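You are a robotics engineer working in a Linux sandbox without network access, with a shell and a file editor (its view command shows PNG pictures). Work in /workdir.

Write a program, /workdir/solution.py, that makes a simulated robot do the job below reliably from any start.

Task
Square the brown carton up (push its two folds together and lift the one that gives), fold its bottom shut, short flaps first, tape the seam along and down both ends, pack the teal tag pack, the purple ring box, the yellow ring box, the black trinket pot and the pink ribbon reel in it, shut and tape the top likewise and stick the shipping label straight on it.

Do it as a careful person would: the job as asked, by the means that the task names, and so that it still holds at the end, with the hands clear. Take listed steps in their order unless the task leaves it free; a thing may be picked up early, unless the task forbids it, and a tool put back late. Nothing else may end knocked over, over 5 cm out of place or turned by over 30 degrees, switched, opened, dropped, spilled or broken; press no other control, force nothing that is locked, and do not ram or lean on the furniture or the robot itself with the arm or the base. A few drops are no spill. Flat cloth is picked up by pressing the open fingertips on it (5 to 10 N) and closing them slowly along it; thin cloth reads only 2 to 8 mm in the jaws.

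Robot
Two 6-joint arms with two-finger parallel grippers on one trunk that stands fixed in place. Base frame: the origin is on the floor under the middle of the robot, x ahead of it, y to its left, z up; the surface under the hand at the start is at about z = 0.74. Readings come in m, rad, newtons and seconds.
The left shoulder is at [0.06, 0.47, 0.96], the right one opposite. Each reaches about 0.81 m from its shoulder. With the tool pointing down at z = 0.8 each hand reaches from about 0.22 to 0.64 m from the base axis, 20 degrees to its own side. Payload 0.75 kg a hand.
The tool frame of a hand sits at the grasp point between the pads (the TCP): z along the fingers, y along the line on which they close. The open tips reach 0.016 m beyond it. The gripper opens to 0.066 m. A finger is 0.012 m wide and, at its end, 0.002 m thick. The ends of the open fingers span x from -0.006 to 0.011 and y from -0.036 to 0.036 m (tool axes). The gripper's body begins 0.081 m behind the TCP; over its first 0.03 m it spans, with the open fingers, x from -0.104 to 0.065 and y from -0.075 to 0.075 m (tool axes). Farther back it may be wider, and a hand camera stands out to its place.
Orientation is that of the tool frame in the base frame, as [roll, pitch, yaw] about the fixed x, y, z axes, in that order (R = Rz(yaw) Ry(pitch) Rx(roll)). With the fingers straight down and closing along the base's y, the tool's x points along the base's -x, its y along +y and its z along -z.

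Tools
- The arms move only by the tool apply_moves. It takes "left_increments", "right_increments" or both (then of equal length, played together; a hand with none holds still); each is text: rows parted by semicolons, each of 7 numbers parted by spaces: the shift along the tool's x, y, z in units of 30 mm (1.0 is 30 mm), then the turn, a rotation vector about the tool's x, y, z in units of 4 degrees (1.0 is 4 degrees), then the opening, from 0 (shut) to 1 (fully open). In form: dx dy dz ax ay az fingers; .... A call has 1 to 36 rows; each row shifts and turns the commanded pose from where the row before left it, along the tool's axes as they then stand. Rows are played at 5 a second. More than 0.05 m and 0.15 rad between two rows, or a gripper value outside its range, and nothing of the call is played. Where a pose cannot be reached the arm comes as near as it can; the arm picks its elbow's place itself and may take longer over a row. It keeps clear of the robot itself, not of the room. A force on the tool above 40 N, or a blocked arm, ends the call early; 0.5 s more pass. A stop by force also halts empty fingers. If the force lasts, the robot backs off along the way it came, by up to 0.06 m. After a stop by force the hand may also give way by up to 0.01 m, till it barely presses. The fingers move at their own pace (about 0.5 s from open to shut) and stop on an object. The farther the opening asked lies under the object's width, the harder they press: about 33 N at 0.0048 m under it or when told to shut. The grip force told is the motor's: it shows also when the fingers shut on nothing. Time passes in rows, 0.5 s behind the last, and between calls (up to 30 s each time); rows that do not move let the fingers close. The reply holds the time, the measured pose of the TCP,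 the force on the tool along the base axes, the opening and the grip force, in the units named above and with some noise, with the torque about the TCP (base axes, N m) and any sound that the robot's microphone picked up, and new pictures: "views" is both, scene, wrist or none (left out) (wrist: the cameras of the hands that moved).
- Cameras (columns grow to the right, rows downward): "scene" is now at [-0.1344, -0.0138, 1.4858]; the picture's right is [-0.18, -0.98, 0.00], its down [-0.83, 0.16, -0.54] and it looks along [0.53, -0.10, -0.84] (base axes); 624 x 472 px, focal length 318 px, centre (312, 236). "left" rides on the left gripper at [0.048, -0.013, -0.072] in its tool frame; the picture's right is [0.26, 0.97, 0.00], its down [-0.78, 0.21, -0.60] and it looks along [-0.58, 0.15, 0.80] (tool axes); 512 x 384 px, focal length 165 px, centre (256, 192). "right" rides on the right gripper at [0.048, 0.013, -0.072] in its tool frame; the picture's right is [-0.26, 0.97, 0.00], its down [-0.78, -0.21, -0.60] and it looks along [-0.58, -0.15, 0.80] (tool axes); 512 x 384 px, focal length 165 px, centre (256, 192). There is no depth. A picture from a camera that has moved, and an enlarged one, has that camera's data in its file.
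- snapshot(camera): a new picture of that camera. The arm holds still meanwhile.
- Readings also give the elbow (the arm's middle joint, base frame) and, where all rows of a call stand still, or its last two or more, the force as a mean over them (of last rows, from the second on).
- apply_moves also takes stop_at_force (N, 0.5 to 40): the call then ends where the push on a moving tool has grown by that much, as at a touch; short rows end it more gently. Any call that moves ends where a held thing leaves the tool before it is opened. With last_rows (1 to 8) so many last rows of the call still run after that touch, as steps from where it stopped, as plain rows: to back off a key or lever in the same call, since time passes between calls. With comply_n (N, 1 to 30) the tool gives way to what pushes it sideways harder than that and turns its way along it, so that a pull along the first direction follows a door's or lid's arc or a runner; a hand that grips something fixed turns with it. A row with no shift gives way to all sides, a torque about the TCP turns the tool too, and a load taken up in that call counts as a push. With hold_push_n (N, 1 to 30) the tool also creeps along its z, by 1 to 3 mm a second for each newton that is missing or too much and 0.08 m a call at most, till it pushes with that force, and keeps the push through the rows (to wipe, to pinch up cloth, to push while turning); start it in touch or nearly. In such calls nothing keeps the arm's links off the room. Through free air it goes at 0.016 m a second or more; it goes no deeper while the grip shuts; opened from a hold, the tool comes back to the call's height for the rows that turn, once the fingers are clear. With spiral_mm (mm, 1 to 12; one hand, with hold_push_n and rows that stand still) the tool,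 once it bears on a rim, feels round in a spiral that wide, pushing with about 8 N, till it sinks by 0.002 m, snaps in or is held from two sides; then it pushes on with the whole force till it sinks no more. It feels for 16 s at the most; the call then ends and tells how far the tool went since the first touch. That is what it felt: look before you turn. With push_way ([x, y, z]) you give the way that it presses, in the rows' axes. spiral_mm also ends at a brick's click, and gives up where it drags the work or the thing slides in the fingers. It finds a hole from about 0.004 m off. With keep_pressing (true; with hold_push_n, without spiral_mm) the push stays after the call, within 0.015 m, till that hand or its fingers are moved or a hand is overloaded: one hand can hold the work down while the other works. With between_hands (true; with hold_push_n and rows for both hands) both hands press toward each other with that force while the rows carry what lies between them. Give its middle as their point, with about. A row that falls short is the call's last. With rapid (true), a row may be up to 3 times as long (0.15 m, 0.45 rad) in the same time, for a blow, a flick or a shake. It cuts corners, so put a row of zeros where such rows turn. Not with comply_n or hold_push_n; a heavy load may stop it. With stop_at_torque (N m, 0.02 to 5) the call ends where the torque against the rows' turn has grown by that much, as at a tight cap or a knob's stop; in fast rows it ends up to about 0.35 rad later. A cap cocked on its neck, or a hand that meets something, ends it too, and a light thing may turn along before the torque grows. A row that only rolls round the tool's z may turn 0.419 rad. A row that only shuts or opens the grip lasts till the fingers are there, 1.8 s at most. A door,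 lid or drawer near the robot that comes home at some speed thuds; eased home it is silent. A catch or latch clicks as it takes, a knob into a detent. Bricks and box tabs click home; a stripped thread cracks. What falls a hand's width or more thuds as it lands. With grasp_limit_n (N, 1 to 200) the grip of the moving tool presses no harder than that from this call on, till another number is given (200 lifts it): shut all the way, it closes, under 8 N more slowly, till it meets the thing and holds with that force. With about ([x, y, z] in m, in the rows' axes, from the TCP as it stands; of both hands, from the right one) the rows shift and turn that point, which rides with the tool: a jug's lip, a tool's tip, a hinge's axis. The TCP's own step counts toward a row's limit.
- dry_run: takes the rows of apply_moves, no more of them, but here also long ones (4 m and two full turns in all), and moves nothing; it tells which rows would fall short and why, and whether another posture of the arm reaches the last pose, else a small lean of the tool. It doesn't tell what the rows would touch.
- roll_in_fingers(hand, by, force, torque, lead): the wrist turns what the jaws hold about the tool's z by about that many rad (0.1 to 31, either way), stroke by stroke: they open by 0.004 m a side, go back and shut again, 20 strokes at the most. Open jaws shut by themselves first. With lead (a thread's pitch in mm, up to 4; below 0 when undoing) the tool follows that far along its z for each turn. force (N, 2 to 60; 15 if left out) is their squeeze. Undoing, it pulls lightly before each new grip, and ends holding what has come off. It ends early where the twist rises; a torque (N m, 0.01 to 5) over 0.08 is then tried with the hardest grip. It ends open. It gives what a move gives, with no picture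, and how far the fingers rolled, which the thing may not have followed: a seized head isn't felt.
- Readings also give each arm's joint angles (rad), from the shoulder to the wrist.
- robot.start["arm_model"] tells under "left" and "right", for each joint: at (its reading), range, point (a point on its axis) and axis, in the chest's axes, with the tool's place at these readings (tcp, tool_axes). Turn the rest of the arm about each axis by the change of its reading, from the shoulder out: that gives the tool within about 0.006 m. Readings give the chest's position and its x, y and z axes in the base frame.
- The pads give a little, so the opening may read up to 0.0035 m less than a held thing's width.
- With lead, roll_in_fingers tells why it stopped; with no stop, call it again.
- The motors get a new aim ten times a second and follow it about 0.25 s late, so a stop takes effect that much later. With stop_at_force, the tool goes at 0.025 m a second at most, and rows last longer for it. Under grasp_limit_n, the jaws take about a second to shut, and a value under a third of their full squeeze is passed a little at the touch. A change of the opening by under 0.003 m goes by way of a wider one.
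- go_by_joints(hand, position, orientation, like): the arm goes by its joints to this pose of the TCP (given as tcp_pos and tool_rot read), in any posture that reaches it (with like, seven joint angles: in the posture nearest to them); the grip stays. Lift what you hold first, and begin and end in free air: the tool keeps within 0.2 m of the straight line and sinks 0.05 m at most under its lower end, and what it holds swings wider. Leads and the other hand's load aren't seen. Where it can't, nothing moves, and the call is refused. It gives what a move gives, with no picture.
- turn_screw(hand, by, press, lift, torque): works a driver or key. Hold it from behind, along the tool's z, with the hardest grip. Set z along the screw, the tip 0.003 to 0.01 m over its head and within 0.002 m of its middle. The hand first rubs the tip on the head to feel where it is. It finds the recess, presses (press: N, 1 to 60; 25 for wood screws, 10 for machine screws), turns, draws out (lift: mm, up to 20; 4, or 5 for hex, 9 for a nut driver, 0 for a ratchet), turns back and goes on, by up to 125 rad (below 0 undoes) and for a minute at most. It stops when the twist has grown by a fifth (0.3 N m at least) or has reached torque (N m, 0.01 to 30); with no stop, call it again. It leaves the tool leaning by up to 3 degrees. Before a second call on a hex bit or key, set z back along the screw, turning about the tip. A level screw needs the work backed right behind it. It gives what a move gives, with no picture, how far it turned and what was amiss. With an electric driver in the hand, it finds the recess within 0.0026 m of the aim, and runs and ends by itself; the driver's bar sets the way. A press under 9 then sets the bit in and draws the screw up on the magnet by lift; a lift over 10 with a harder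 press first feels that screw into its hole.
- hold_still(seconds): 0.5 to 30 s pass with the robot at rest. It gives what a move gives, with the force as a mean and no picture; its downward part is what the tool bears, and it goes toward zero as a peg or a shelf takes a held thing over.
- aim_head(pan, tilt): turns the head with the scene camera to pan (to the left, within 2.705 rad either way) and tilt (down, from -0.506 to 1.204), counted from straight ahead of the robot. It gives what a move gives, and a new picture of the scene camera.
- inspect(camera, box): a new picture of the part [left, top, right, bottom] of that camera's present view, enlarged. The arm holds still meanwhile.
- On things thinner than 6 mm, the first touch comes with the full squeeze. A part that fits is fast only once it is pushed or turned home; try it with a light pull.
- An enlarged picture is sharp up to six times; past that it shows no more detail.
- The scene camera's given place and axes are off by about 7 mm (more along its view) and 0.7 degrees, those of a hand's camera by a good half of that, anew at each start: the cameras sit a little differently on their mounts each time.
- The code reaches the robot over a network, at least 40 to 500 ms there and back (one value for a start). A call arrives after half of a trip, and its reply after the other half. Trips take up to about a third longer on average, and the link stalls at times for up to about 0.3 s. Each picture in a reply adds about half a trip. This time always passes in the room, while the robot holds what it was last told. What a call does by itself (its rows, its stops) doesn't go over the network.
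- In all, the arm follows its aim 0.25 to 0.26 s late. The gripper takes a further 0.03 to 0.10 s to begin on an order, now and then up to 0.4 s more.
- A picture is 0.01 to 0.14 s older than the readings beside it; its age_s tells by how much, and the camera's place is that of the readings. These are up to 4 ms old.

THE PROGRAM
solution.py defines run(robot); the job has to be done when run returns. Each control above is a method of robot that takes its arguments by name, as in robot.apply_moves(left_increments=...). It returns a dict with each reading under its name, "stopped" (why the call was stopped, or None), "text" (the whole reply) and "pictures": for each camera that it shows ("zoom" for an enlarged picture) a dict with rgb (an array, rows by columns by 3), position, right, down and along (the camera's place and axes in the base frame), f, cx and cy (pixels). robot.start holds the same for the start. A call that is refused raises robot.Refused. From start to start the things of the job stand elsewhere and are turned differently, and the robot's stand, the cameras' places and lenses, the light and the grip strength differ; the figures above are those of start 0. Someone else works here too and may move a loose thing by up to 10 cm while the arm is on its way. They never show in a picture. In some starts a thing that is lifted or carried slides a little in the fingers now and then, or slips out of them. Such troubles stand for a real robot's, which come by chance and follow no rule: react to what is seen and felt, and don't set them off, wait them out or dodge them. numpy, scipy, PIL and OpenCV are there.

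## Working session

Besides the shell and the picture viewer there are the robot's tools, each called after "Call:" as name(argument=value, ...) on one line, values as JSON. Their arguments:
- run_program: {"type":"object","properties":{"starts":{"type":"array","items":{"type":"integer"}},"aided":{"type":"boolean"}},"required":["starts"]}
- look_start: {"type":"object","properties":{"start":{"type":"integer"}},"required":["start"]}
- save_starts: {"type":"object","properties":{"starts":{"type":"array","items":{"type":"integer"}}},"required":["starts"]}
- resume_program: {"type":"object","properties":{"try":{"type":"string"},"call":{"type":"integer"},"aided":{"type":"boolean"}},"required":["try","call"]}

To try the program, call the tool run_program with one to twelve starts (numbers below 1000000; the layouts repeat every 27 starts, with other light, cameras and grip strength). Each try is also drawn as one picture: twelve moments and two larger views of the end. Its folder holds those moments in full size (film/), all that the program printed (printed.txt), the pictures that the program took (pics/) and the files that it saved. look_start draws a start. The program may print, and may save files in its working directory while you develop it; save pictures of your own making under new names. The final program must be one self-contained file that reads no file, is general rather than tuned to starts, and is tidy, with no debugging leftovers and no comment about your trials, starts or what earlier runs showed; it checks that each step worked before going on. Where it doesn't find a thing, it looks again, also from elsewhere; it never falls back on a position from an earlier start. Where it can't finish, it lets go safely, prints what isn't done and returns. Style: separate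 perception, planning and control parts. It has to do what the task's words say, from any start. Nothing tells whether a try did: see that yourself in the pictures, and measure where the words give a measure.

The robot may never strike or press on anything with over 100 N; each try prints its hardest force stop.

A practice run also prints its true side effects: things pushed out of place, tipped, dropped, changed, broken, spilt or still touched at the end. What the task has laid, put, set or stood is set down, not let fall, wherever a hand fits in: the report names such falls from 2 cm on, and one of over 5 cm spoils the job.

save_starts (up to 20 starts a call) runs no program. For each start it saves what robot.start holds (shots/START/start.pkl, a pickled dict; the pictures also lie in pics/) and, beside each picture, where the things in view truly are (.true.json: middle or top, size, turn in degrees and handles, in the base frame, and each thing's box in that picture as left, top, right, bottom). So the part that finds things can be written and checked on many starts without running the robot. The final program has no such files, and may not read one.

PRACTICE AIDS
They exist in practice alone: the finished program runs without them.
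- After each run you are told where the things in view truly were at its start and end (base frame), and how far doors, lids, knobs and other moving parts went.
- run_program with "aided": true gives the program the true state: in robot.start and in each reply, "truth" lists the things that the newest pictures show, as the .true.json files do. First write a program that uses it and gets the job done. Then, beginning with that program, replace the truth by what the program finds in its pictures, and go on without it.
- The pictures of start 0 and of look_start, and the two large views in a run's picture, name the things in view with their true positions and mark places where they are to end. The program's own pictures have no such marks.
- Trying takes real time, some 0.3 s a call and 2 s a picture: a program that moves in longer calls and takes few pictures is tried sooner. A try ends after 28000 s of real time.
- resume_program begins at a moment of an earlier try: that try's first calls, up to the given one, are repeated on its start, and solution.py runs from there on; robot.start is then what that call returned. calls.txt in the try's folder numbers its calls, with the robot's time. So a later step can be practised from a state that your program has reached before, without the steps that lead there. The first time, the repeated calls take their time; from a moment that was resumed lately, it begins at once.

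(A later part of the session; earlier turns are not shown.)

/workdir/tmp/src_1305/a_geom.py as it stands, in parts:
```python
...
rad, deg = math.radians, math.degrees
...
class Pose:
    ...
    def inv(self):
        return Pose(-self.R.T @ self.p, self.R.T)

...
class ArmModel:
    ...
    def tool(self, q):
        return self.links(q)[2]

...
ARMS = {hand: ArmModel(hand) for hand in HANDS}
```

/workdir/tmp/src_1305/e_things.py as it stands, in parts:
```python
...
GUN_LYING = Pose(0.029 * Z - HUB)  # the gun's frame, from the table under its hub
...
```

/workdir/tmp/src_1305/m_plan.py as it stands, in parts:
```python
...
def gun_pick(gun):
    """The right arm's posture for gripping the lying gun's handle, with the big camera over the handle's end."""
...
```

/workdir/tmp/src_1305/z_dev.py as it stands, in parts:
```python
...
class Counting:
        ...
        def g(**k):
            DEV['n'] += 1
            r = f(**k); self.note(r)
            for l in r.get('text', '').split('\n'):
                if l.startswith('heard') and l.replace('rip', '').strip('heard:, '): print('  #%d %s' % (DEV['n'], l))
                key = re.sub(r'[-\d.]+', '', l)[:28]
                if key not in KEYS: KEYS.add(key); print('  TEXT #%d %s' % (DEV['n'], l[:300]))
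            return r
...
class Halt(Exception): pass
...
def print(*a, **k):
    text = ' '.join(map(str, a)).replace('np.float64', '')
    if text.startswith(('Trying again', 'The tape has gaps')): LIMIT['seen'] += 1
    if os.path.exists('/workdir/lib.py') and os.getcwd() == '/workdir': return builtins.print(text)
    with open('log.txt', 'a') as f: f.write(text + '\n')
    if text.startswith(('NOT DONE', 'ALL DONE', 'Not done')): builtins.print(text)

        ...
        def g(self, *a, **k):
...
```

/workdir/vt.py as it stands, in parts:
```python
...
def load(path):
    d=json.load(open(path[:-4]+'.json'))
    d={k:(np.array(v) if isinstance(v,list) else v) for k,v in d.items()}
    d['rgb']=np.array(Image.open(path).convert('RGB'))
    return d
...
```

```bash
cd /workdir && awk '/== step 7/,/== step 11/' runs/090_start28/log.txt | cut -c1-200 | head -120
```

```text
== step 7 call 384 t 689 
  purple [0.364 0.211 0.748] -90 q0.60 c0.42 err [2. 4.]
  SEE upright 0.366 -0.253 -0 sh93 fl [-58 -39 -53 -36] q0.63 | err [4. 7. 2.] btf=-54 ltf=-26 bw=93 lw=87 lbf=90 bbf=90 rtf=-34 ftf=-56
  purple [0.364 0.209 0.748] -89 q0.58 c0.00 err [2. 2.]
   off [ 2. -0.  0.]
== step 7 call 397 t 713 
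  purple [ 0.323 -0.015  0.74 ] 90 q0.63 c0.21 err [2. 6.]
  SEE upright 0.366 -0.253 -0 sh93 fl [-58 -39 -53 -37] q0.64 | err [4. 7. 2.] btf=-54 ltf=-26 bw=93 lw=87 lbf=90 bbf=90 rtf=-34 ftf=-56
  purple [ 0.326 -0.017  0.74 ] 90 q0.49 c0.00 err [5. 4.]
   off [-2. -3.  0.]
  [set] r e[-1.  1.  0.] F[ 2. -1.  2.] w46.2 lbf=90 lw=87 fbf=90 ftf=-56 ltf=-26 bbf=90 bw=93 rbf=90
  purple [ 0.309 -0.214  0.748] 5 q0.44 c0.00 err [8. 5.]
   off [0. 1. 0.]
== step 8 call 413 t 743 
  yellow [0.365 0.112 0.748] -89 q0.63 c0.23 err [3. 5.]
  SEE upright 0.366 -0.253 0 sh93 fl [-58 -32 -53 -36] q0.63 | err [4. 6. 2.] btf=-54 ltf=-26 bw=93 lw=87 lbf=90 bbf=90 rtf=-34 ftf=-56
  yellow [0.365 0.114 0.748] -89 q0.53 c0.00 err [3. 7.]
   off [-2.  0.  0.]
== step 8 call 426 t 766 
  yellow [ 0.322 -0.018  0.74 ] -0 q0.64 c0.15 err [2. 5.]
  SEE upright 0.366 -0.253 0 sh93 fl [-58 -32 -53 -36] q0.63 | err [4. 6. 2.] btf=-54 ltf=-26 bw=93 lw=87 lbf=90 bbf=90 rtf=-34 ftf=-56
  yellow [ 0.319 -0.017  0.74 ] 0 q0.51 c0.00 err [-1.  6.]
   off [-3.  0.  0.]
  #433 heard: crack
  TEXT #433 heard: crack
  [set] r e[0. 1. 0.] F[ 1. -0.  1.] w45.0 lbf=90 lw=87 bw=93 bbf=90 fbf=90 ltf=-26 btf=-54 rbf=90
  yellow [ 0.312 -0.295  0.748] 3 q0.46 c0.00 err [6. 2.]
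   off [-0. -1.  0.]
== step 9 call 442 t 793 
  black [0.451 0.212 0.748] -0 q0.55 c0.58 err [2. 4.]
  SEE upright 0.366 -0.253 -0 sh93 fl [-58 -25 -53 -37] q0.61 | err [4. 7. 2.] btf=-54 ltf=-26 bw=93 lw=87 lbf=90 bbf=90 rtf=-34 ftf=-56
  black [0.451 0.212 0.748] -0 q0.46 c0.00 err [2. 4.]
   off [-0.  0.  0.]
== step 9 call 455 t 818 
  black [ 0.324 -0.016  0.74 ] -0 q0.53 c0.47 err [3. 5.]
  SEE upright 0.366 -0.253 0 sh93 fl [-58 -25 -53 -37] q0.61 | err [4. 7. 2.] btf=-54 ltf=-26 bw=93 lw=87 lbf=90 bbf=90 rtf=-34 ftf=-56
  black [ 0.326 -0.004  0.74 ] 0 q0.29 c0.00 err [-29.  59.]
   off [ 2. 12.  0.]
Trying again, as the black trinket pot is no longer where it was seen.
== step 9 call 461 t 832 
  black [ 0.361 -0.061  0.74 ] -0 q0.57 c0.50 err [3. 6.]
  SEE upright 0.366 -0.253 0 sh93 fl [-57 -25 -53 -37] q0.60 | err [4. 7. 2.] btf=-54 ltf=-26 bw=93 lw=87 lbf=90 bbf=90 rtf=-34 ftf=-56
  black [ 0.361 -0.061  0.74 ] 0 q0.47 c0.00 err [3. 6.]
   off [ 0. -1.  0.]
  [set] r e[1. 1. 1.] F[-4. -2.  1.] w46.9 rbf=90 rw=87 fbf=90 ftf=-56 bbf=90 rtf=-34 bw=93 lbf=90
  black [ 0.422 -0.214  0.748] 0 q0.48 c0.00 err [5. 4.]
   off [-2.  1.  0.]
== step 10 call 477 t 862 
  pink [0.452 0.113 0.748] -0 q0.59 c0.25 err [3. 5.]
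  SEE upright 0.366 -0.253 -0 sh93 fl [-58 -25 -53 -37] q0.60 | err [4. 6. 2.] btf=-54 ltf=-26 bw=93 lw=87 lbf=90 bbf=90 rtf=-34 ftf=-56
  pink [0.452 0.111 0.748] -0 q0.49 c0.00 err [3. 3.]
   off [-1. -2.  0.]
== step 10 call 490 t 887 
  pink [ 0.322 -0.018  0.74 ] 0 q0.60 c0.33 err [4. 6.]
  SEE upright 0.366 -0.253 -0 sh93 fl [-58 -25 -53 -37] q0.60 | err [4. 6. 2.] btf=-54 ltf=-26 bw=93 lw=87 lbf=90 bbf=90 rtf=-34 ftf=-56
  pink [ 0.322 -0.019  0.74 ] -0 q0.49 c0.00 err [4. 5.]
   off [-0. -1.  0.]
  [set] r e[1. 2. 1.] F[-2. -2.  1.] w50.6 bbf=90 bw=93 rbf=90 rw=87 fbf=90 btf=-54 lbf=90 rtf=-34
  pink [ 0.406 -0.291  0.748] -0 q0.48 c0.00 err [5. 4.]
   off [-1.  4.  0.]
== step 11 call 506 t 914 
```

```bash
cd /workdir && grep -l crack runs/*/log.txt runs/*/printed.txt; sed -n '431,435p' runs/090_start28/calls.txt | cut -c1-260; for s in 28 29 49 27 40 18 32 33 36 43 48 51; do ./py <<EOF
import glob
v=[]
for f in glob.glob('runs/090_start$s/ck_*gun.pkl'): v.append(pickle.load(open(f,'rb'))['reading']['right_grasp_force'])
print($s,v)
EOF
done; grep -B6 -A12 "ASTRAY #177" runs/090_start29/log.txt | cut -c1-420; echo; grep -B3 -A3 "ASTRAY #660" runs/090_start29/log.txt | cut -c1-700
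```

```text
runs/090_start28/log.txt
runs/016_start7/printed.txt
431 773.7 s snapshot
432 775.4 s apply_moves
433 776.8 s apply_moves
434 778.2 s apply_moves
435 781.2 s apply_moves
28 [32.6, 32.2]
29 [27.6, 27.5]
49 [24.5, 24.7]
27 [32.1, 32.7, 32.6]
40 [28.9, 28.2, 28.8]
18 [32.4, 32.4]
32 [32.6, 32.4]
33 [32.2, 32.4]
36 [21.1, 20.9]
43 [28.6, 29.0]
48 [32.4, 32.5]
51 [29.8, 29.7]
  [closed 90] r e[2. 0. 3.] F[-2. -1. 18.] w66.0 bbf=90 fbf=90 lbf=90 bw=92 rbf=90 lw=88 rw=88 btf=-4
  [straddled] l e[-2. -1. -2.] F[-0.  0. 23.] w65.5 rbf=90 rw=88 bbf=90 fbf=90 bw=92 lbf=90 ftf=8
  SEE upended 0.352 -0.095 -9 sh89 fl [90 95 90 95] q0.00 | err [-5. -5. -0.] rbf=90 rw=88 bbf=90 fbf=90 bw=92 lbf=90 ftf=8
  tape [ 0.514 -0.506  0.74 ] -6 q0.58 c0.39 
  tape [ 0.517 -0.507  0.74 ] -5 q0.57 c0.32 err [-2. -4.]
  TEXT #177 stopped in row 8 (right hand): the held thing left the tool; the commanded pose is now the measured one
  ASTRAY #177 range(0, 14) {'right': (array([-0.15, -0.07,  2.48,  2.04,  0.02,  1.06]), array([-0.15,  0.14,  2.42,  1.8 ,  0.02,  1.3 ]), array([ 0.433, -0.523,  0.832]), array([-2.5, -0.7,  1. ]))} [] ['seal2058', 'tape2234', 'take_gun2167', 'glide456']
Trying again, as a move ended early: stopped in row 8 (right hand): the held thing left the tool; the commanded pose is now the measured one.
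  MISS left 0.043 [0.4154 0.0688 1.1154] [0.41   0.0742 1.1573]
== step 3 call 183 t 421 
  SEE upended 0.354 -0.108 -11 sh87 fl [52 89 49 89] q0.67 | err [-3. -4. -0.] bw=92 bbf=50 btf=2 rbf=89
  fallen [ 0.38 -0.51 -0.11  0.    0.  ] [ 0.38 -0.51 -0.11  0.    0.  ] 68 0.57
  fallen [ 0.38 -0.51 -0.11  0.   -0.  ] [ 0.38 -0.51 -0.11  0.   -0.  ] 71 0.57
  fallen [ 0.38 -0.51 -0.12  0.   -0.01] [ 0.38 -0.51 -0.12  0.   -0.01] 74 0.58
  fallen [ 0.38 -0.51 -0.12  0.   -0.01] [ 0.38 -0.51 -0.12  0.   -0.01] 74 0.58
  stow 0.003 1 {'name': 'red tape gun', 'centre': [0.484, -0.506, 0.769], 'size': [0.307, 0.125, 0.058], 'yaw': -6.0, 'tilt': 0, 'foot_top_z': [0.74, 0.798], 'handles': [[0.389, -0.514, 0.769]]}
== step 3 call 201 t 470 
  SEE upended 0.366 -0.103 0 sh88 fl [52 89 49 89] q0.68 | err [-2. -5. -0.] bw=92 bbf=50 rbf=88 rw=88
  [closed 40] l e[ 0. -1. -3.] F[-3.  3. -1.] w65.9 fbf=53 bbf=50 lbf=88 rbf=88 lw=88 rw=88 bw=92

   roll [-143  -48] l45 f[0. 0.] e[-13   0 -11] true[-16   1 -11] l41 give[0 0 0] trim[-7  2  1] a34 q0.61 w22.7 
  [gun down] r e[3. 1. 2.] F[-4.  0.  1.] w21.5 bw=91 bbf=90 btf=90 rtf=90
  TEXT #660 right hand out of reach, approached as far as the arm can: row 10 (row 10: the arm can't take that pose from this posture; short by 0.012 m and 0.122 rad)
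  ASTRAY #660 range(0, 36) {'left': (array([ 0.28, -0.71,  2.27, -0.02,  1.49,  0.28]), array([ 0.3 , -0.72,  2.28, -0.03,  1.49,  0.3 ]), array([0.22 , 0.514, 1.028]), array([ 0.2, -0.3,  1. ])), 'right': (array([-0.24, -0.69,  2.27, -0.04,  1.4 , -0.41]), array([-0.13, -0.51,  2.56, -0.76,  0.01, -2.35]), array([ 0.406, -0.517,  1.018]), array([ 3.4, -0.5,  0.7]))} ["right hand out of reach, approached as far as the arm can: row 10 (row 10: the arm can't take that pose from this posture; short by 0.012 m and 0.122 rad)"] ['tape2269', 'put_gun_back2192', 'clear_off1704', 'glide456']
Trying again, as a move ended early: the arm did not follow.
== step 11 call 661 t 1506 
  SEE upright 0.379 -0.092 -6 sh92 fl [83 95 86 95] q0.61 | err [-4. -3.  2.] bw=91
```

```bash
cd /workdir && grep -B3 -A300 "ASTRAY #632" runs/090_start49/log.txt | grep -v -E "shipping|\[(hang|laid|open|with|press)" | cut -c1-400 | head -70
```

```text
   roll [-117  -48] l41 f[4. 0.] e[-4 -1  0] true[-8 -1 -2] l36 give[-15   1  -9] trim[-7  1 -5] a33 q0.64 w23.2 snap
   roll [-137  -48] l45 f[0. 0.] e[-5  0 -9] true[ -7  -2 -11] l43 give[0 0 0] trim[-9  2 -2] a33 q0.65 w22.0 
  TEXT #632 stopped in row 11 (right hand): the held thing left the tool; the commanded pose is now the measured one
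  ASTRAY #632 range(0, 14) {'right': (array([-0.14,  0.44,  2.22,  2.35,  0.13,  0.65]), array([-0.14,  0.34,  2.25,  2.38,  0.13,  0.62]), array([ 0.492, -0.513,  0.81 ]), array([ 3.7, -0.7, -2.6]))} [] ['seal2058', 'tape2269', 'put_gun_back2184', 'glide456']
Trying again, as a move ended early: stopped in row 11 (right hand): the held thing left the tool; the commanded pose is now the measured one.
== step 11 call 636 t 1500 
  SEE upright 0.375 -0.102 -4 sh93 fl [83 95 86 95] q0.57 | err [-6.  3.  2.] bw=93
  tape seam [-0.41 -0.47 -0.51 -0.57 -0.61 -0.64 -0.65 -0.71 -0.72 -0.73 -0.75 -0.76 -0.78 -0.79] across [-24  22]
  tape near end [-0.51 -0.51 -0.5  -0.49 -0.47 -0.45 -0.44 -0.45] across [-24  22]
  tape far end [-0.52 -0.59 -0.52 -0.5  -0.49 -0.49 -0.48 -0.47] across [-36  60]
  shares {'seam': (1.0), 'near end': (1.0), 'far end': (1.0)}
== step 12 call 641 t 1515 
  SEE upright 0.375 -0.102 -4 sh93 fl [85 95 85 95] q0.56 | err [-6.  3.  2.] bw=93 btf=90
  [at label] l e[-1.  0. -1.] F[-3.  2.  2.] w24.4 rw=87 rtf=90 ftf=90 fbf=90 btf=90
  [pinched] l e[-0. -2.  0.] F[ 0. -1. -2.] w0.3 rw=87 rtf=90 ftf=90 fbf=90 btf=90
== step 12 call 717 t 1644 
  SEE upright 0.376 -0.105 -4 sh92 fl [84 95 84 70] q0.57 | err [-6.  3.  2.] bw=93 btf=90
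The label lies 1 degrees askew, 1 mm from its spot.
== step 13 call 719 t 1644 
  fallen [ 0.43 -0.56  0.16  0.   -0.  ] [ 0.43 -0.56  0.16  0.   -0.  ] 62 0.53
  fallen [ 0.43 -0.56  0.16  0.   -0.  ] [ 0.43 -0.56  0.17  0.   -0.  ] 64 0.53
  fallen [ 0.43 -0.56  0.17 -0.    0.  ] [ 0.43 -0.56  0.16 -0.    0.  ] 71 0.56
  fallen [ 0.43 -0.56  0.16 -0.    0.  ] [ 0.43 -0.56  0.16 -0.    0.  ] 71 0.56
  stow 0.037 8 {'name': 'red tape gun', 'centre': [0.52, -0.534, 0.769], 'size': [0.307, 0.125, 0.058], 'yaw': 10.0, 'tilt': 0, 'foot_top_z': [0.74, 0.798], 'handles': [[0.431, -0.567, 0.769]]}
  ASTRAY #726 range(36, 72) {'right': (array([-0.13,  0.33,  2.12,  0.03,  0.59, -0.18]), array([-0.1 ,  0.31,  1.49,  0.1 ,  0.76, -0.18]), array([ 0.609, -0.51 ,  0.994]), array([-4.5, -0.6,  0.1]))} [] ['carry_on_2670', 'persist1682', 'stow_gun2210', 'move426']
Trying again, as a move ended early: stopped in row 13 (right hand): the held thing left the tool; the commanded pose is now the measured one.
== step 13 call 729 t 1682 
  fallen [ 0.67 -0.46 -1.   -0.02  3.11] [ 0.67 -0.46 -1.01 -0.04  3.11] 22 0.35
  fallen [ 0.58 -0.41  1.3  -0.01  3.16] [ 0.59 -0.41  1.36 -0.01  3.44] 27 0.37
  fallen [ 0.66 -0.44 -1.01 -0.03  3.12] [ 0.65 -0.43 -1.04 -0.08  3.11] 19 0.34
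  fallen [ 0.66 -0.44 -1.01 -0.03  3.11] [ 0.65 -0.43 -1.04 -0.08  3.11] 19 0.34
  fallen [ 0.66 -0.43 -1.03 -0.07  3.13] [ 0.67 -0.46 -1.04 -0.08  3.11] 23 0.35
  fallen [ 0.66 -0.43 -1.03 -0.07  3.14] [ 0.66 -0.44 -1.08 -0.15  3.11] 24 0.36
  fallen [ 0.67 -0.47 -1.01  0.1   3.38] [ 0.67 -0.47 -1.02  0.1   3.43] 30 0.54
  fallen [ 0.66 -0.44 -1.1  -0.07  0.  ] [ 0.67 -0.41 -0.96  0.08 -0.2 ] 30 0.41
  fallen [ 0.67 -0.46 -1.   -0.02  3.11] [ 0.66 -0.44 -1.01 -0.02  3.1 ] 15 0.32
  fallen [ 0.67 -0.46 -1.01 -0.02  3.1 ] [ 0.67 -0.46 -1.01 -0.02  3.07] 13 0.31
Trying again, as the tape gun is not to be seen.
== step 13 call 741 t 1721 
  fallen [ 0.67 -0.46 -1.01 -0.03  3.11] [ 0.67 -0.46 -1.01 -0.03  3.11] 23 0.36
  fallen [ 0.58 -0.41  1.31 -0.02  3.16] [ 0.6  -0.39  1.36  0.05  3.35] 30 0.38
  fallen [ 0.65 -0.43 -1.02 -0.06  3.12] [ 0.65 -0.43 -1.04 -0.08  3.12] 18 0.35
  fallen [ 0.67 -0.46 -1.03 -0.05  3.09] [ 0.65 -0.43 -1.03 -0.08  3.11] 17 0.34
  fallen [ 0.66 -0.43 -1.03 -0.07  3.13] [ 0.66 -0.44 -0.98  0.02  3.11] 24 0.36
  fallen [ 0.66 -0.43 -1.04 -0.07  3.12] [ 0.67 -0.46 -1.03 -0.08  3.11] 24 0.36
  fallen [ 0.66 -0.44 -1.   -0.03  3.12] [ 0.67 -0.46 -1.   -0.02  3.08] 14 0.31
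  fallen [ 0.65 -0.43 -1.03 -0.07  3.11] [ 0.65 -0.43 -0.93  0.11  3.19] 13 0.31
  fallen [ 0.67 -0.45 -1.02  0.05  3.3 ] [ 0.67 -0.46 -1.03  0.09  3.43] 32 0.52
  fallen [ 0.67 -0.47 -1.    0.1   3.37] [ 0.68 -0.47 -1.01  0.11  3.43] 34 0.56
  fallen [ 0.66 -0.44 -1.01 -0.03  3.12] [ 0.65 -0.43 -1.04 -0.07  3.12] 17 0.33
  fallen [ 0.66 -0.43 -1.03 -0.07  3.13] [ 0.67 -0.45 -0.93  0.1   3.23] 15 0.32
Trying again, as the tape gun is not to be seen.
== step 13 call 754 t 1764 
  fallen [ 0.67 -0.46 -1.01 -0.03  3.11] [ 0.67 -0.46 -1.01 -0.04  3.11] 24 0.36
  fallen [ 0.58 -0.41  1.31 -0.02  3.16] [ 0.6  -0.38  1.36  0.05  3.34] 29 0.38
  fallen [ 0.65 -0.43 -1.02 -0.06  3.12] [ 0.66 -0.44 -1.07 -0.08  3.1 ] 17 0.36
  fallen [ 0.67 -0.46 -1.05 -0.05  3.08] [ 0.66 -0.44 -0.98  0.12  3.29] 22 0.38
  fallen [ 0.66 -0.43 -1.03 -0.07  3.13] [ 0.66 -0.44 -1.08 -0.15  3.11] 24 0.36
  fallen [ 0.67 -0.46 -0.98  0.01  3.12] [ 0.66 -0.44 -0.99  0.02  3.1 ] 25 0.37
  fallen [ 0.61 -0.44 -1.14  0.01  3.08] [ 0.61 -0.44 -1.14  0.02  3.07] 12 0.3
  fallen [ 0.66 -0.44 -1.   -0.03  3.12] [ 0.65 -0.43 -1.03 -0.07  3.12] 12 0.3
  fallen [ 0.66 -0.43 -1.02  0.04  3.28] [ 0.66 -0.43 -1.01  0.04  3.3 ] 29 0.47
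  fallen [ 0.67 -0.47 -1.    0.11  3.35] [ 0.67 -0.47 -1.01  0.11  3.43] 34 0.55
  fallen [ 0.67 -0.47 -1.   -0.02  3.08] [ 0.67 -0.46 -1.01 -0.03  3.08] 14 0.31
  fallen [ 0.66 -0.44 -1.   -0.03  3.11] [ 0.65 -0.43 -1.04 -0.08  3.12] 16 0.32
Trying again, as the tape gun is not to be seen.
NOT DONE put the tape gun back
== step 13 call 767 t 1808 end
```

View /workdir/runs/090_start49/film.png

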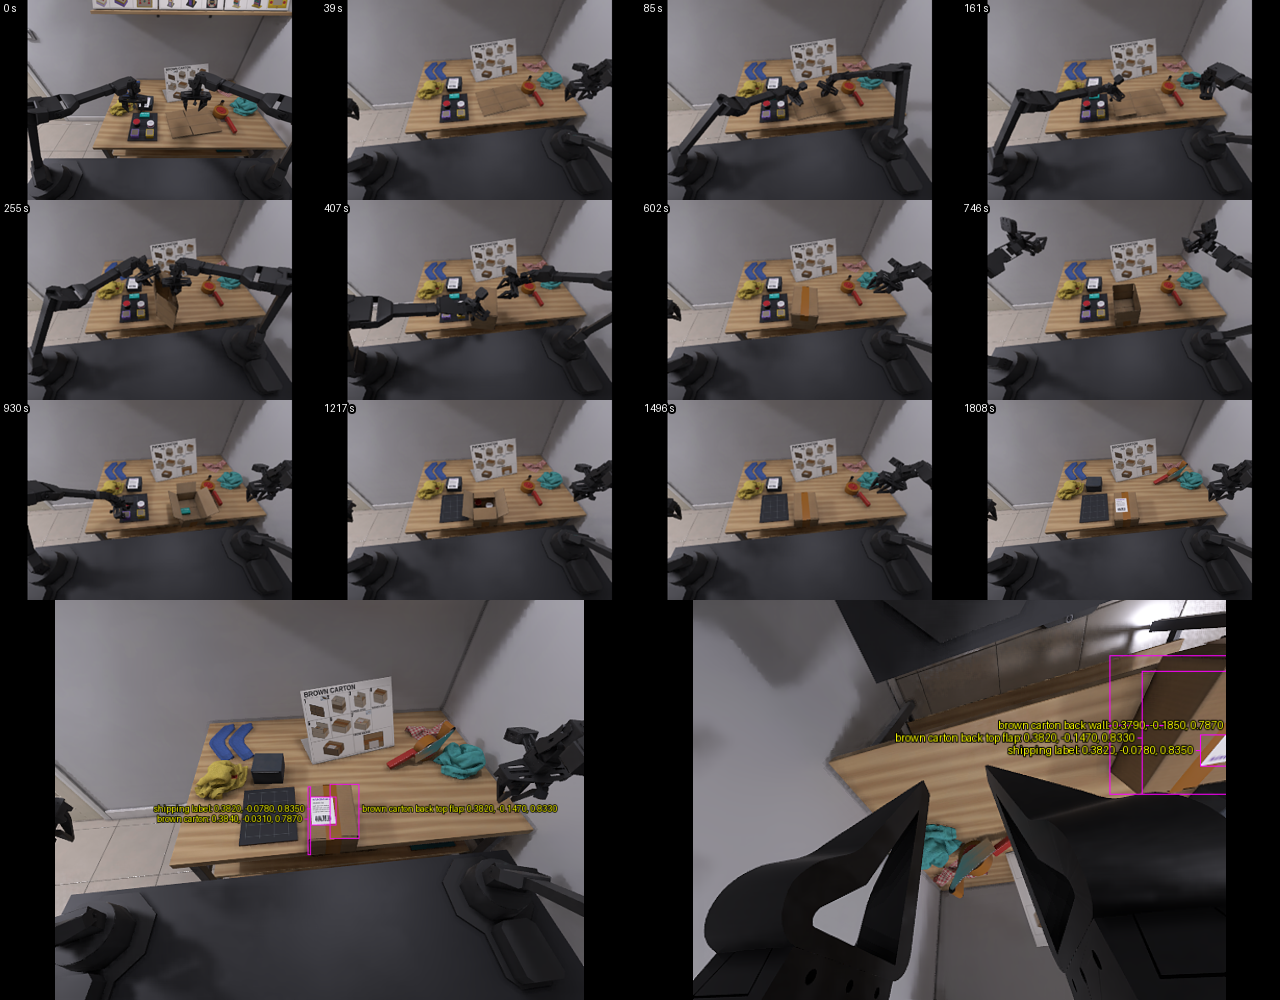

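```bash
cd /workdir && ./py <<'EOF'
import glob
for r in sorted(glob.glob('runs/090_*')):
    out=[]
    for f in sorted(glob.glob(r+'/ck_*gun.pkl')+glob.glob(r+'/ck_*edge.pkl')):
        j=ck(f[5:-4])['job']; h=j['roller'].hold.inv()
        out.append('%s %s a%.0f'%(f[-8:-4],(h.p*1000).round().astype(int),deg(math.atan2(-h.R[2,2],h.R[0,2]))))
    q=gun_pick(j['gun']); g=(j['gun']@GUN_LYING).inv()@ARMS['right'].tool(q)
    print(r[-7:],'slope %.0f q4 %.2f'%(deg(math.atan2(-g.R[2,2],g.R[0,2])),q[4]),' | '.join(out))
EOF
grep -h "gun down" runs/090_*/log.txt | cut -c1-70 | tr '\n' ' '; grep -B3 "held thing" runs/082_start2/log.txt runs/082_start9/log.txt | cut -c1-330; grep -h "^  tape \[" runs/090_start{49,29,28}/log.txt
```

```text
start18 slope 60 q4 0.13 8gun [-196   34   -1] a35 | edge [-203   34   -3] a35 | 7gun [-194   34    1] a34 | edge [-196   34    0] a34
start27 slope 55 q4 0.26 1gun [-184   33   -2] a37 | edge [-186   34   -3] a36 | 7gun [-184   33   -2] a36 | edge [-186   33   -3] a36 | 4gun [-185   33   -1] a36 | edge [-187   34   -2] a36
start28 slope 56 q4 0.14 8gun [-191   33   -1] a35 | edge [-195   34   -1] a35 | 9gun [-189   33    0] a34 | edge [-193   34    0] a34
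start29 slope 64 q4 0.01 6gun [-195   34   -2] a35 | edge [-197   34   -2] a34 | 9gun [-195   33   -2] a35 | edge [-200   33   -3] a34
start32 slope 64 q4 0.01 8gun [-186   33   -3] a37 | edge [-189   35   -3] a37 | 0gun [-187   34   -3] a37 | edge [-189   34   -3] a37
start33 slope 60 q4 0.04 4gun [-185   33    0] a35 | edge [-187   34    1] a35 | 2gun [-187   33    0] a35 | edge [-191   34    0] a35
start36 slope 61 q4 0.08 0gun [-190   33    0] a35 | edge [-193   34    0] a35 | 5gun [-189   32    0] a34 | edge [-193   34    0] a34
start40 slope 59 q4 0.18 1gun [-191   33    0] a35 | edge [-193   34    0] a35 | 0gun [-189   33    0] a35 | edge [-194   33   -1] a35 | 5gun [-191   33   -3] a36 | edge [-192   34   -2] a36
start43 slope 62 q4 0.06 3gun [-188   31    3] a33 | edge [-192   33    4] a32 | 5gun [-190   32    3] a33 | edge [-192   33    3] a33
start48 slope 60 q4 0.03 5gun [-187   33   -1] a35 | edge [-190   34    0] a35 | 7gun [-187   33   -1] a36 | edge [-191   34   -2] a36
start49 slope 57 q4 0.12 2gun [-192   34    0] a34 | edge [-200   33   -1] a34 | 7gun [-191   33    0] a34 | edge [-194   33   -1] a34
start51 slope 61 q4 0.17 8gun [-196   33   -5] a37 | edge [-198   34   -5] a37 | 6gun [-192   33   -1] a35 | edge [-199   34    1] a33
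  [gun down] r e[3. 0. 2.] F[-3.  0.  0.] w21.7 bw=93 bbf=90   [gun down] r e[ 1. -1.  1.] F[-3.  0.  1.] w21.8 bw=93 bbf=90 btf=90   [gun down] r e[ 1. -2.  1.] F[-3.  1. -0.] w22.0 bw=92   [gun down] r e[ 1. -1.  1.] F[-3.  1.  1.] w21.8 bw=92 bbf=90 btf=90   [gun down] r e[ 2. -0.  1.] F[-3.  2.  0.] w21.7 bw=92 bbf=90 btf=90   [gun down] r e[2. 0. 2.] F[-2.  0.  0.] w21.8 bw=93 lw=87 bbf=90 lbf   [gun down] r e[ 3. -0.  2.] F[-3. -1.  2.] w21.7 bw=93 bbf=90 btf=90   [gun down] r e[ 2. -1.  2.] F[-3.  1.  2.] w21.6 bw=91 bbf=90 lw=89    [gun down] r e[3. 1. 2.] F[-4.  0.  1.] w21.5 bw=91 bbf=90 btf=90 rt   [gun down] r e[ 3. -0.  3.] F[-3. -0.  1.] w21.9 bw=92 bbf=90 lw=88    [gun down] r e[ 2. -1.  2.] F[-3.  0.  0.] w21.9 bw=93 bbf=90 btf=90   [gun down] r e[ 2. -1.  1.] F[-4.  1.  0.] w21.6 bw=92 bbf=90 lw=88   [gun down] r e[1. 0. 2.] F[-3. -0.  0.] w21.7 bw=93 bbf=90 btf=90 rw   [gun down] r e[2. 1. 2.] F[-2. -1.  0.] w21.8 bw=92 bbf=90 lw=88 lbf   [gun down] r e[ 2. -0.  2.] F[-4.  0.  0.] w21.8 bw=92 bbf=90 btf=90   [gun down] r e[ 1. -0.  1.] F[-4.  1.  1.] w21.9 bw=92   [gun down] r e[2. 0. 1.] F[-3.  1.  1.] w21.9 bw=93 bbf=90 btf=90   [gun down] r e[ 1. -1.  1.] F[-4.  1.  0.] w21.6 bw=93 bbf=90 btf=90   [gun down] r e[ 4. -1.  4.] F[-7.  2. 10.] w21.9 bw=92 bbf=90   [gun down] r e[ 2. -1.  2.] F[-3.  2.  1.] w21.8 bw=92 bbf=90 btf=90   [gun down] r e[2. 1. 2.] F[-4.  0.  1.] w21.9 bw=92 lw=88 bbf=90 lbf   [gun down] r e[2. 0. 2.] F[-4. -0.  0.] w21.8 bw=93 bbf=90 btf=90 rw   [gun down] r e[2. 1. 1.] F[-3.  1.  0.] w22.1 bw=92 lw=88   [gun down] r e[ 1. -0.  1.] F[-5. -2.  6.] w21.9 bw=178   [gun down] r e[ 1. -0.  1.] F[-3. -1.  0.] w21.8 bw=93 bbf=90 lw=87    [gun down] r e[1. 0. 1.] F[-6. -2.  6.] w21.8 bw=93 bbf=90 btf=90 rt runs/082_start2/log.txt-  SEE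 upright 0.387 -0.107 -7 sh90 fl [90 95 90 95] q0.00 | err [-1. -4.  2.] ltf=90 lw=88 ftf=90 btf=90 lbf=90 bw=92 fbf=90 bbf=90
runs/082_start2/log.txt-  tape [ 0.527 -0.507  0.74 ] -6 q0.58 c0.41 
runs/082_start2/log.txt-  tape [ 0.53  -0.507  0.74 ] -5 q0.57 c0.32 err [-2. -3.]
runs/082_start2/log.txt:  TEXT #526 stopped in row 14 (right hand): the held thing left the tool; the commanded pose is now the measured one
runs/082_start2/log.txt-  ASTRAY #526 range(0, 14) {'right': (array([-0.15, -0.03,  2.44,  2.05,  0.02,  1.05]), array([-0.15,  0.02,  2.42,  1.94,  0.02,  1.16]), array([ 0.448, -0.524,  0.88 ]), array([-3.5,  0.2,  1.5]))} [] ['seal1910', 'tape2033', 'take_gun2002', 'glide454']
runs/082_start2/log.txt:Trying again, as a move ended early: stopped in row 14 (right hand): the held thing left the tool; the commanded pose is now the measured one.
--
runs/082_start9/log.txt-  TEXT #225 heard: snap
runs/082_start9/log.txt-   roll [-119  -48] l41 f[4. 0.] e[-1  2  0] true[-5  1 -1] l35 give[-17   1 -10] trim[-4  0  0] a34 q0.60 w23.4 snap
runs/082_start9/log.txt-   roll [-139  -48] l45 f[0. 0.] e[-12  -2 -12] true[-15  -4 -13] l40 give[0 0 0] trim[-6  2  1] a34 q0.62 w23.2 
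runs/082_start9/log.txt:  TEXT #232 stopped in row 27 (right hand): the held thing left the tool; the commanded pose is now the measured one
runs/082_start9/log.txt-  ASTRAY #232 range(0, 36) {'right': (array([ 0.19, -0.2 ,  2.18, -1.28,  0.58, -1.02]), array([ 0.37, -0.24,  1.79, -0.03,  0.98, -1.16]), array([ 0.436, -0.329,  1.11 ]), array([-1.2, -0.7, -1.9]))} [] ['seal1910', 'tape2068', 'put_gun_back2016', 'glide454']
runs/082_start9/log.txt:Trying again, as a move ended early: stopped in row 27 (right hand): the held thing left the tool; the commanded pose is now the measured one.
  tape [ 0.567 -0.488  0.74 ] 3 q0.58 c0.40 err [-0.  5.]
  tape [ 0.424 -0.487  0.74 ] 36 q0.15 c0.14 err [-132.  -13.]
  tape [ 0.567 -0.487  0.74 ] 3 q0.59 c0.41 
  tape [ 0.462 -0.511  0.74 ] -26 q0.15 c0.13 
  tape [ 0.57  -0.487  0.74 ] 4 q0.57 c0.45 err [3. 5.]
  tape [ 0.575 -0.484  0.74 ] 1 q0.60 c0.41 
  tape [ 0.468 -0.483  0.74 ] 5 q0.14 c0.13 
  tape [ 0.578 -0.484  0.74 ] 3 q0.56 c0.42 err [4. 6.]
  tape [ 0.514 -0.507  0.74 ] -6 q0.55 c0.38 err [-5. -3.]
  tape [ 0.514 -0.506  0.74 ] -6 q0.58 c0.39 
  tape [ 0.517 -0.507  0.74 ] -5 q0.57 c0.32 err [-2. -4.]
  tape [ 0.515 -0.504  0.74 ] -7 q0.58 c0.38 err [-6. -2.]
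  tape [ 0.518 -0.505  0.74 ] -6 q0.58 c0.33 err [-2. -3.]
  tape [ 0.517 -0.509  0.74 ] -9 q0.60 c0.39 
  tape [ 0.521 -0.509  0.74 ] -8 q0.58 c0.33 err [-1. -3.]
  tape [ 0.58  -0.424  0.74 ] -3 q0.57 c0.41 err [9. 7.]
  tape [ 0.577 -0.423  0.74 ] -3 q0.58 c0.42 
  tape [ 0.58  -0.424  0.74 ] -1 q0.55 c0.36 err [10.  7.]
  tape [ 0.58  -0.421  0.74 ] -4 q0.59 c0.41 
  tape [ 0.582 -0.422  0.74 ] -2 q0.55 c0.38 err [10.  7.]
```

```bash
cd /workdir && grep -B4 -A8 "ASTRAY #46" runs/090_start27/log.txt | cut -c1-620; grep -h "ASTRAY" runs/082_start0/log.txt | head -1 | cut -c1-620; for s in 27 48 49; do grep -B1 -A3 "MISS" runs/090_start$s/log.txt | cut -c1-170; done; grep -h straddled runs/090_*/log.txt | cut -c1-60
```

```text
== step 2 call 37 t 31 
  SEE lying 0.387 -0.153 -97 sh3 fl [0 0 0 0] q0.66 | err [ 1. -1. -0.] bw=178
  TEXT #46 stops so far: 1, the hardest at 41 N
  TEXT #46 stopped in row 3 (right hand): the force on the tool passed its limit at 41 N (the readings are from after the stop); the commanded pose is now the measured one
  ASTRAY #46 range(0, 9) {'left': (array([-0.94,  1.08,  0.86, -0.08,  0.72,  0.15]), array([-1.02,  1.03,  0.94, -0.01,  0.66,  0.05]), array([ 0.406, -0.093,  0.769]), array([ 3.7, -4.8,  1.3])), 'right': (array([0.46, 0.54, 1.89, 0.3 , 0.51, 0.74]), array([0.5 , 0.4 , 2.14, 0.36, 0.41, 0.7 ]), array([ 0.383, -0.261,  0.772]), array([4.6, 2.2, 2.6]))} [] ['persist1682', 'square_up1820', 'drag1853', 'move426']
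Trying again, as a move ended early: stopped in row 3 (right hand): the force on the tool passed its limit at 41 N (the readings are from after the stop); the commanded pose is now the measured one.
== step 2 call 49 t 68 
  SEE lying 0.387 -0.159 -96 sh4 fl [0 0 0 0] q0.63 | err [ 1. -0. -0.] bw=178
  short [array([ 7.,  3., -1.]), array([ 7.,  3., -0.])]
  short [array([ 1.,  1., -0.]), array([-1.,  1., -1.])]
  short [array([1., 1., 0.]), array([-1.,  1., -1.])]
  [dragged] l e[ 2. -3.  3.] F[ 4. -8.  9.] w0.1 | r e[ 2. -1.  2.] F[ 3.  0. 11.] w0.2 lw=2 bw=178
  touch {'left': (2.9), 'right': (2.3)} {'left': (-0.06, 28), 'right': (0.11, 15)}
  ASTRAY #46 range(0, 9) {'left': (array([-0.94,  1.  ,  1.08, -0.15,  0.45,  0.23]), array([-1.02,  0.96,  1.14, -0.07,  0.41,  0.09]), array([ 0.4  , -0.092,  0.77 ]), array([ 1.5, -2.1,  1.6])), 'right': (array([0.46, 0.54, 1.89, 0.3 , 0.51, 0.74]), array([0.5 , 0.41, 2.14, 0.36, 0.42, 0.7 ]), array([ 0.382, -0.261,  0.771]), array([4.4, 2.4, 1.2]))} [] ['persist1547', 'square_up1683', 'drag1712', 'move425']
  [closed 90] r e[ 2. -3.  2.] F[-3. -2.  9.] w65.9 ftf=90 btf=90 rtf=90 bw=92 ltf=90 fbf=90 bbf=90 rw=88
  MISS left 0.021 [ 0.3068 -0.0898  0.9255] [ 0.3183 -0.0776  0.9123]
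  [straddled] l e[ 5.  3. -4.] F[ 2. -2. 22.] w66.0 ltf=90 lw=88 ftf=90 btf=90 lbf=90 bw=92 fbf=90 bbf=90
  SEE upright 0.386 -0.094 -3 sh91 fl [90 95 90 95] q0.00 | err [ 3. -1.  2.] ltf=90 lw=88 ftf=90 btf=90 lbf=90 bw=92 fbf=90 bbf=90
  tape [ 0.534 -0.543  0.74 ] -1 q0.59 c0.40 
  [closed 90] r e[ 1. -2.  1.] F[-2. -2.  8.] w65.9 ftf=90 btf=90 rtf=90 bw=92 ltf=90 fbf=90 bbf=90 rw=88
  MISS left 0.019 [ 0.2995 -0.0885  0.9255] [ 0.3087 -0.0762  0.9146]
  [straddled] l e[ 7.  5. -5.] F[-1.  2. 24.] w65.8 ltf=90 lw=88 ftf=90 btf=90 lbf=90 bw=92 fbf=90 bbf=90
  SEE upright 0.376 -0.089 -6 sh91 fl [90 95 90 95] q0.00 | err [ 6. -7.  2.] ltf=90 lw=88 ftf=90 btf=90 lbf=90 bw=92 fbf=90 bbf=90
  tape [ 0.573 -0.466  0.74 ] -5 q0.59 c0.44 
  [closed 90] r e[ 1. -2. -0.] F[-2. -2.  9.] w66.0 ftf=90 btf=90 rtf=90 ltf=90 bw=92 fbf=90 bbf=90 rw=88
  MISS left 0.024 [ 0.3014 -0.088   0.9255] [ 0.3111 -0.0728  0.9098]
  [straddled] l e[ 3.  1. -4.] F[ 0. -0. 21.] w65.9 ltf=90 lw=88 ftf=90 btf=90 lbf=90 bw=92 fbf=90 bbf=90
  SEE upright 0.376 -0.102 -3 sh91 fl [90 95 90 95] q0.00 | err [-4.  2.  2.] ltf=90 lw=88 ftf=90 btf=90 lbf=90 bw=92 fbf=90 bbf=90
  tape [ 0.575 -0.484  0.74 ] 1 q0.60 c0.41 
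  [straddled] l e[-0. -0. -2.] F[ 0.  0. 23.] w65.8 rbf=90 r
  [straddled] l e[-2. -0. -5.] F[ 0. -2. 21.] w65.8 ltf=90 l
  [straddled] l e[-1.  2. -1.] F[-0.  0. 25.] w66.0 rbf=90 r
  [straddled] l e[ 5.  3. -4.] F[ 2. -2. 22.] w66.0 ltf=90 l
  [straddled] l e[ 0.  2. -2.] F[ 0.  0. 25.] w65.8 rbf=90 r
  [straddled] l e[ 6.  3. -4.] F[ 3. -4. 24.] w65.8 ltf=90 f
  [straddled] l e[-2. -1. -2.] F[-0.  0. 23.] w65.5 rbf=90 r
  [straddled] l e[-1. -3. -2.] F[-1. -2. 24.] w65.6 rbf=90 r
  [straddled] l e[ 4.  3. -4.] F[ 3. -6. 21.] w65.9 ltf=90 l
  [straddled] l e[ 3.  1. -1.] F[-2.  2. 25.] w65.7 rbf=90 r
  [straddled] l e[ 8.  4. -3.] F[ 2. -2. 25.] w65.8 ltf=90 l
  [straddled] l e[-0. -1. -0.] F[-1.  0. 25.] w65.9 rbf=90 r
  [straddled] l e[ 2.  0. -3.] F[ 1. -7. 22.] w65.9 ltf=90 l
  [straddled] l e[-2. -1. -2.] F[ 0. -2. 24.] w66.0 rbf=90 r
  [straddled] l e[ 2.  3. -4.] F[ 2. -3. 25.] w66.0 ltf=90 l
  [straddled] l e[ 0.  0. -1.] F[-0. -0. 25.] w66.0 rbf=90 r
  [straddled] l e[ 3.  4. -4.] F[ 2.  0. 24.] w65.5 ltf=90 l
  [straddled] l e[-5. -3. -3.] F[ 0. -4. 22.] w65.1 rbf=90 r
  [straddled] l e[ 4.  3. -4.] F[ 2. -6. 23.] w65.9 ltf=90 l
  [straddled] l e[ 1.  0. -2.] F[ 1. -3. 25.] w66.1 rbf=90 r
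  [straddled] l e[ 7.  5. -5.] F[-1.  2. 24.] w65.8 ltf=90 l
  [straddled] l e[-1. -1. -1.] F[-2. -0. 25.] w65.5 rbf=90 r
  [straddled] l e[ 3.  1. -4.] F[ 0. -0. 21.] w65.9 ltf=90 l
  [straddled] l e[-1.  0. -4.] F[-1. -3. 23.] w66.1 rbf=90 r
  [straddled] l e[ 3.  3. -6.] F[ 3. -3. 23.] w65.9 ltf=90 l
```

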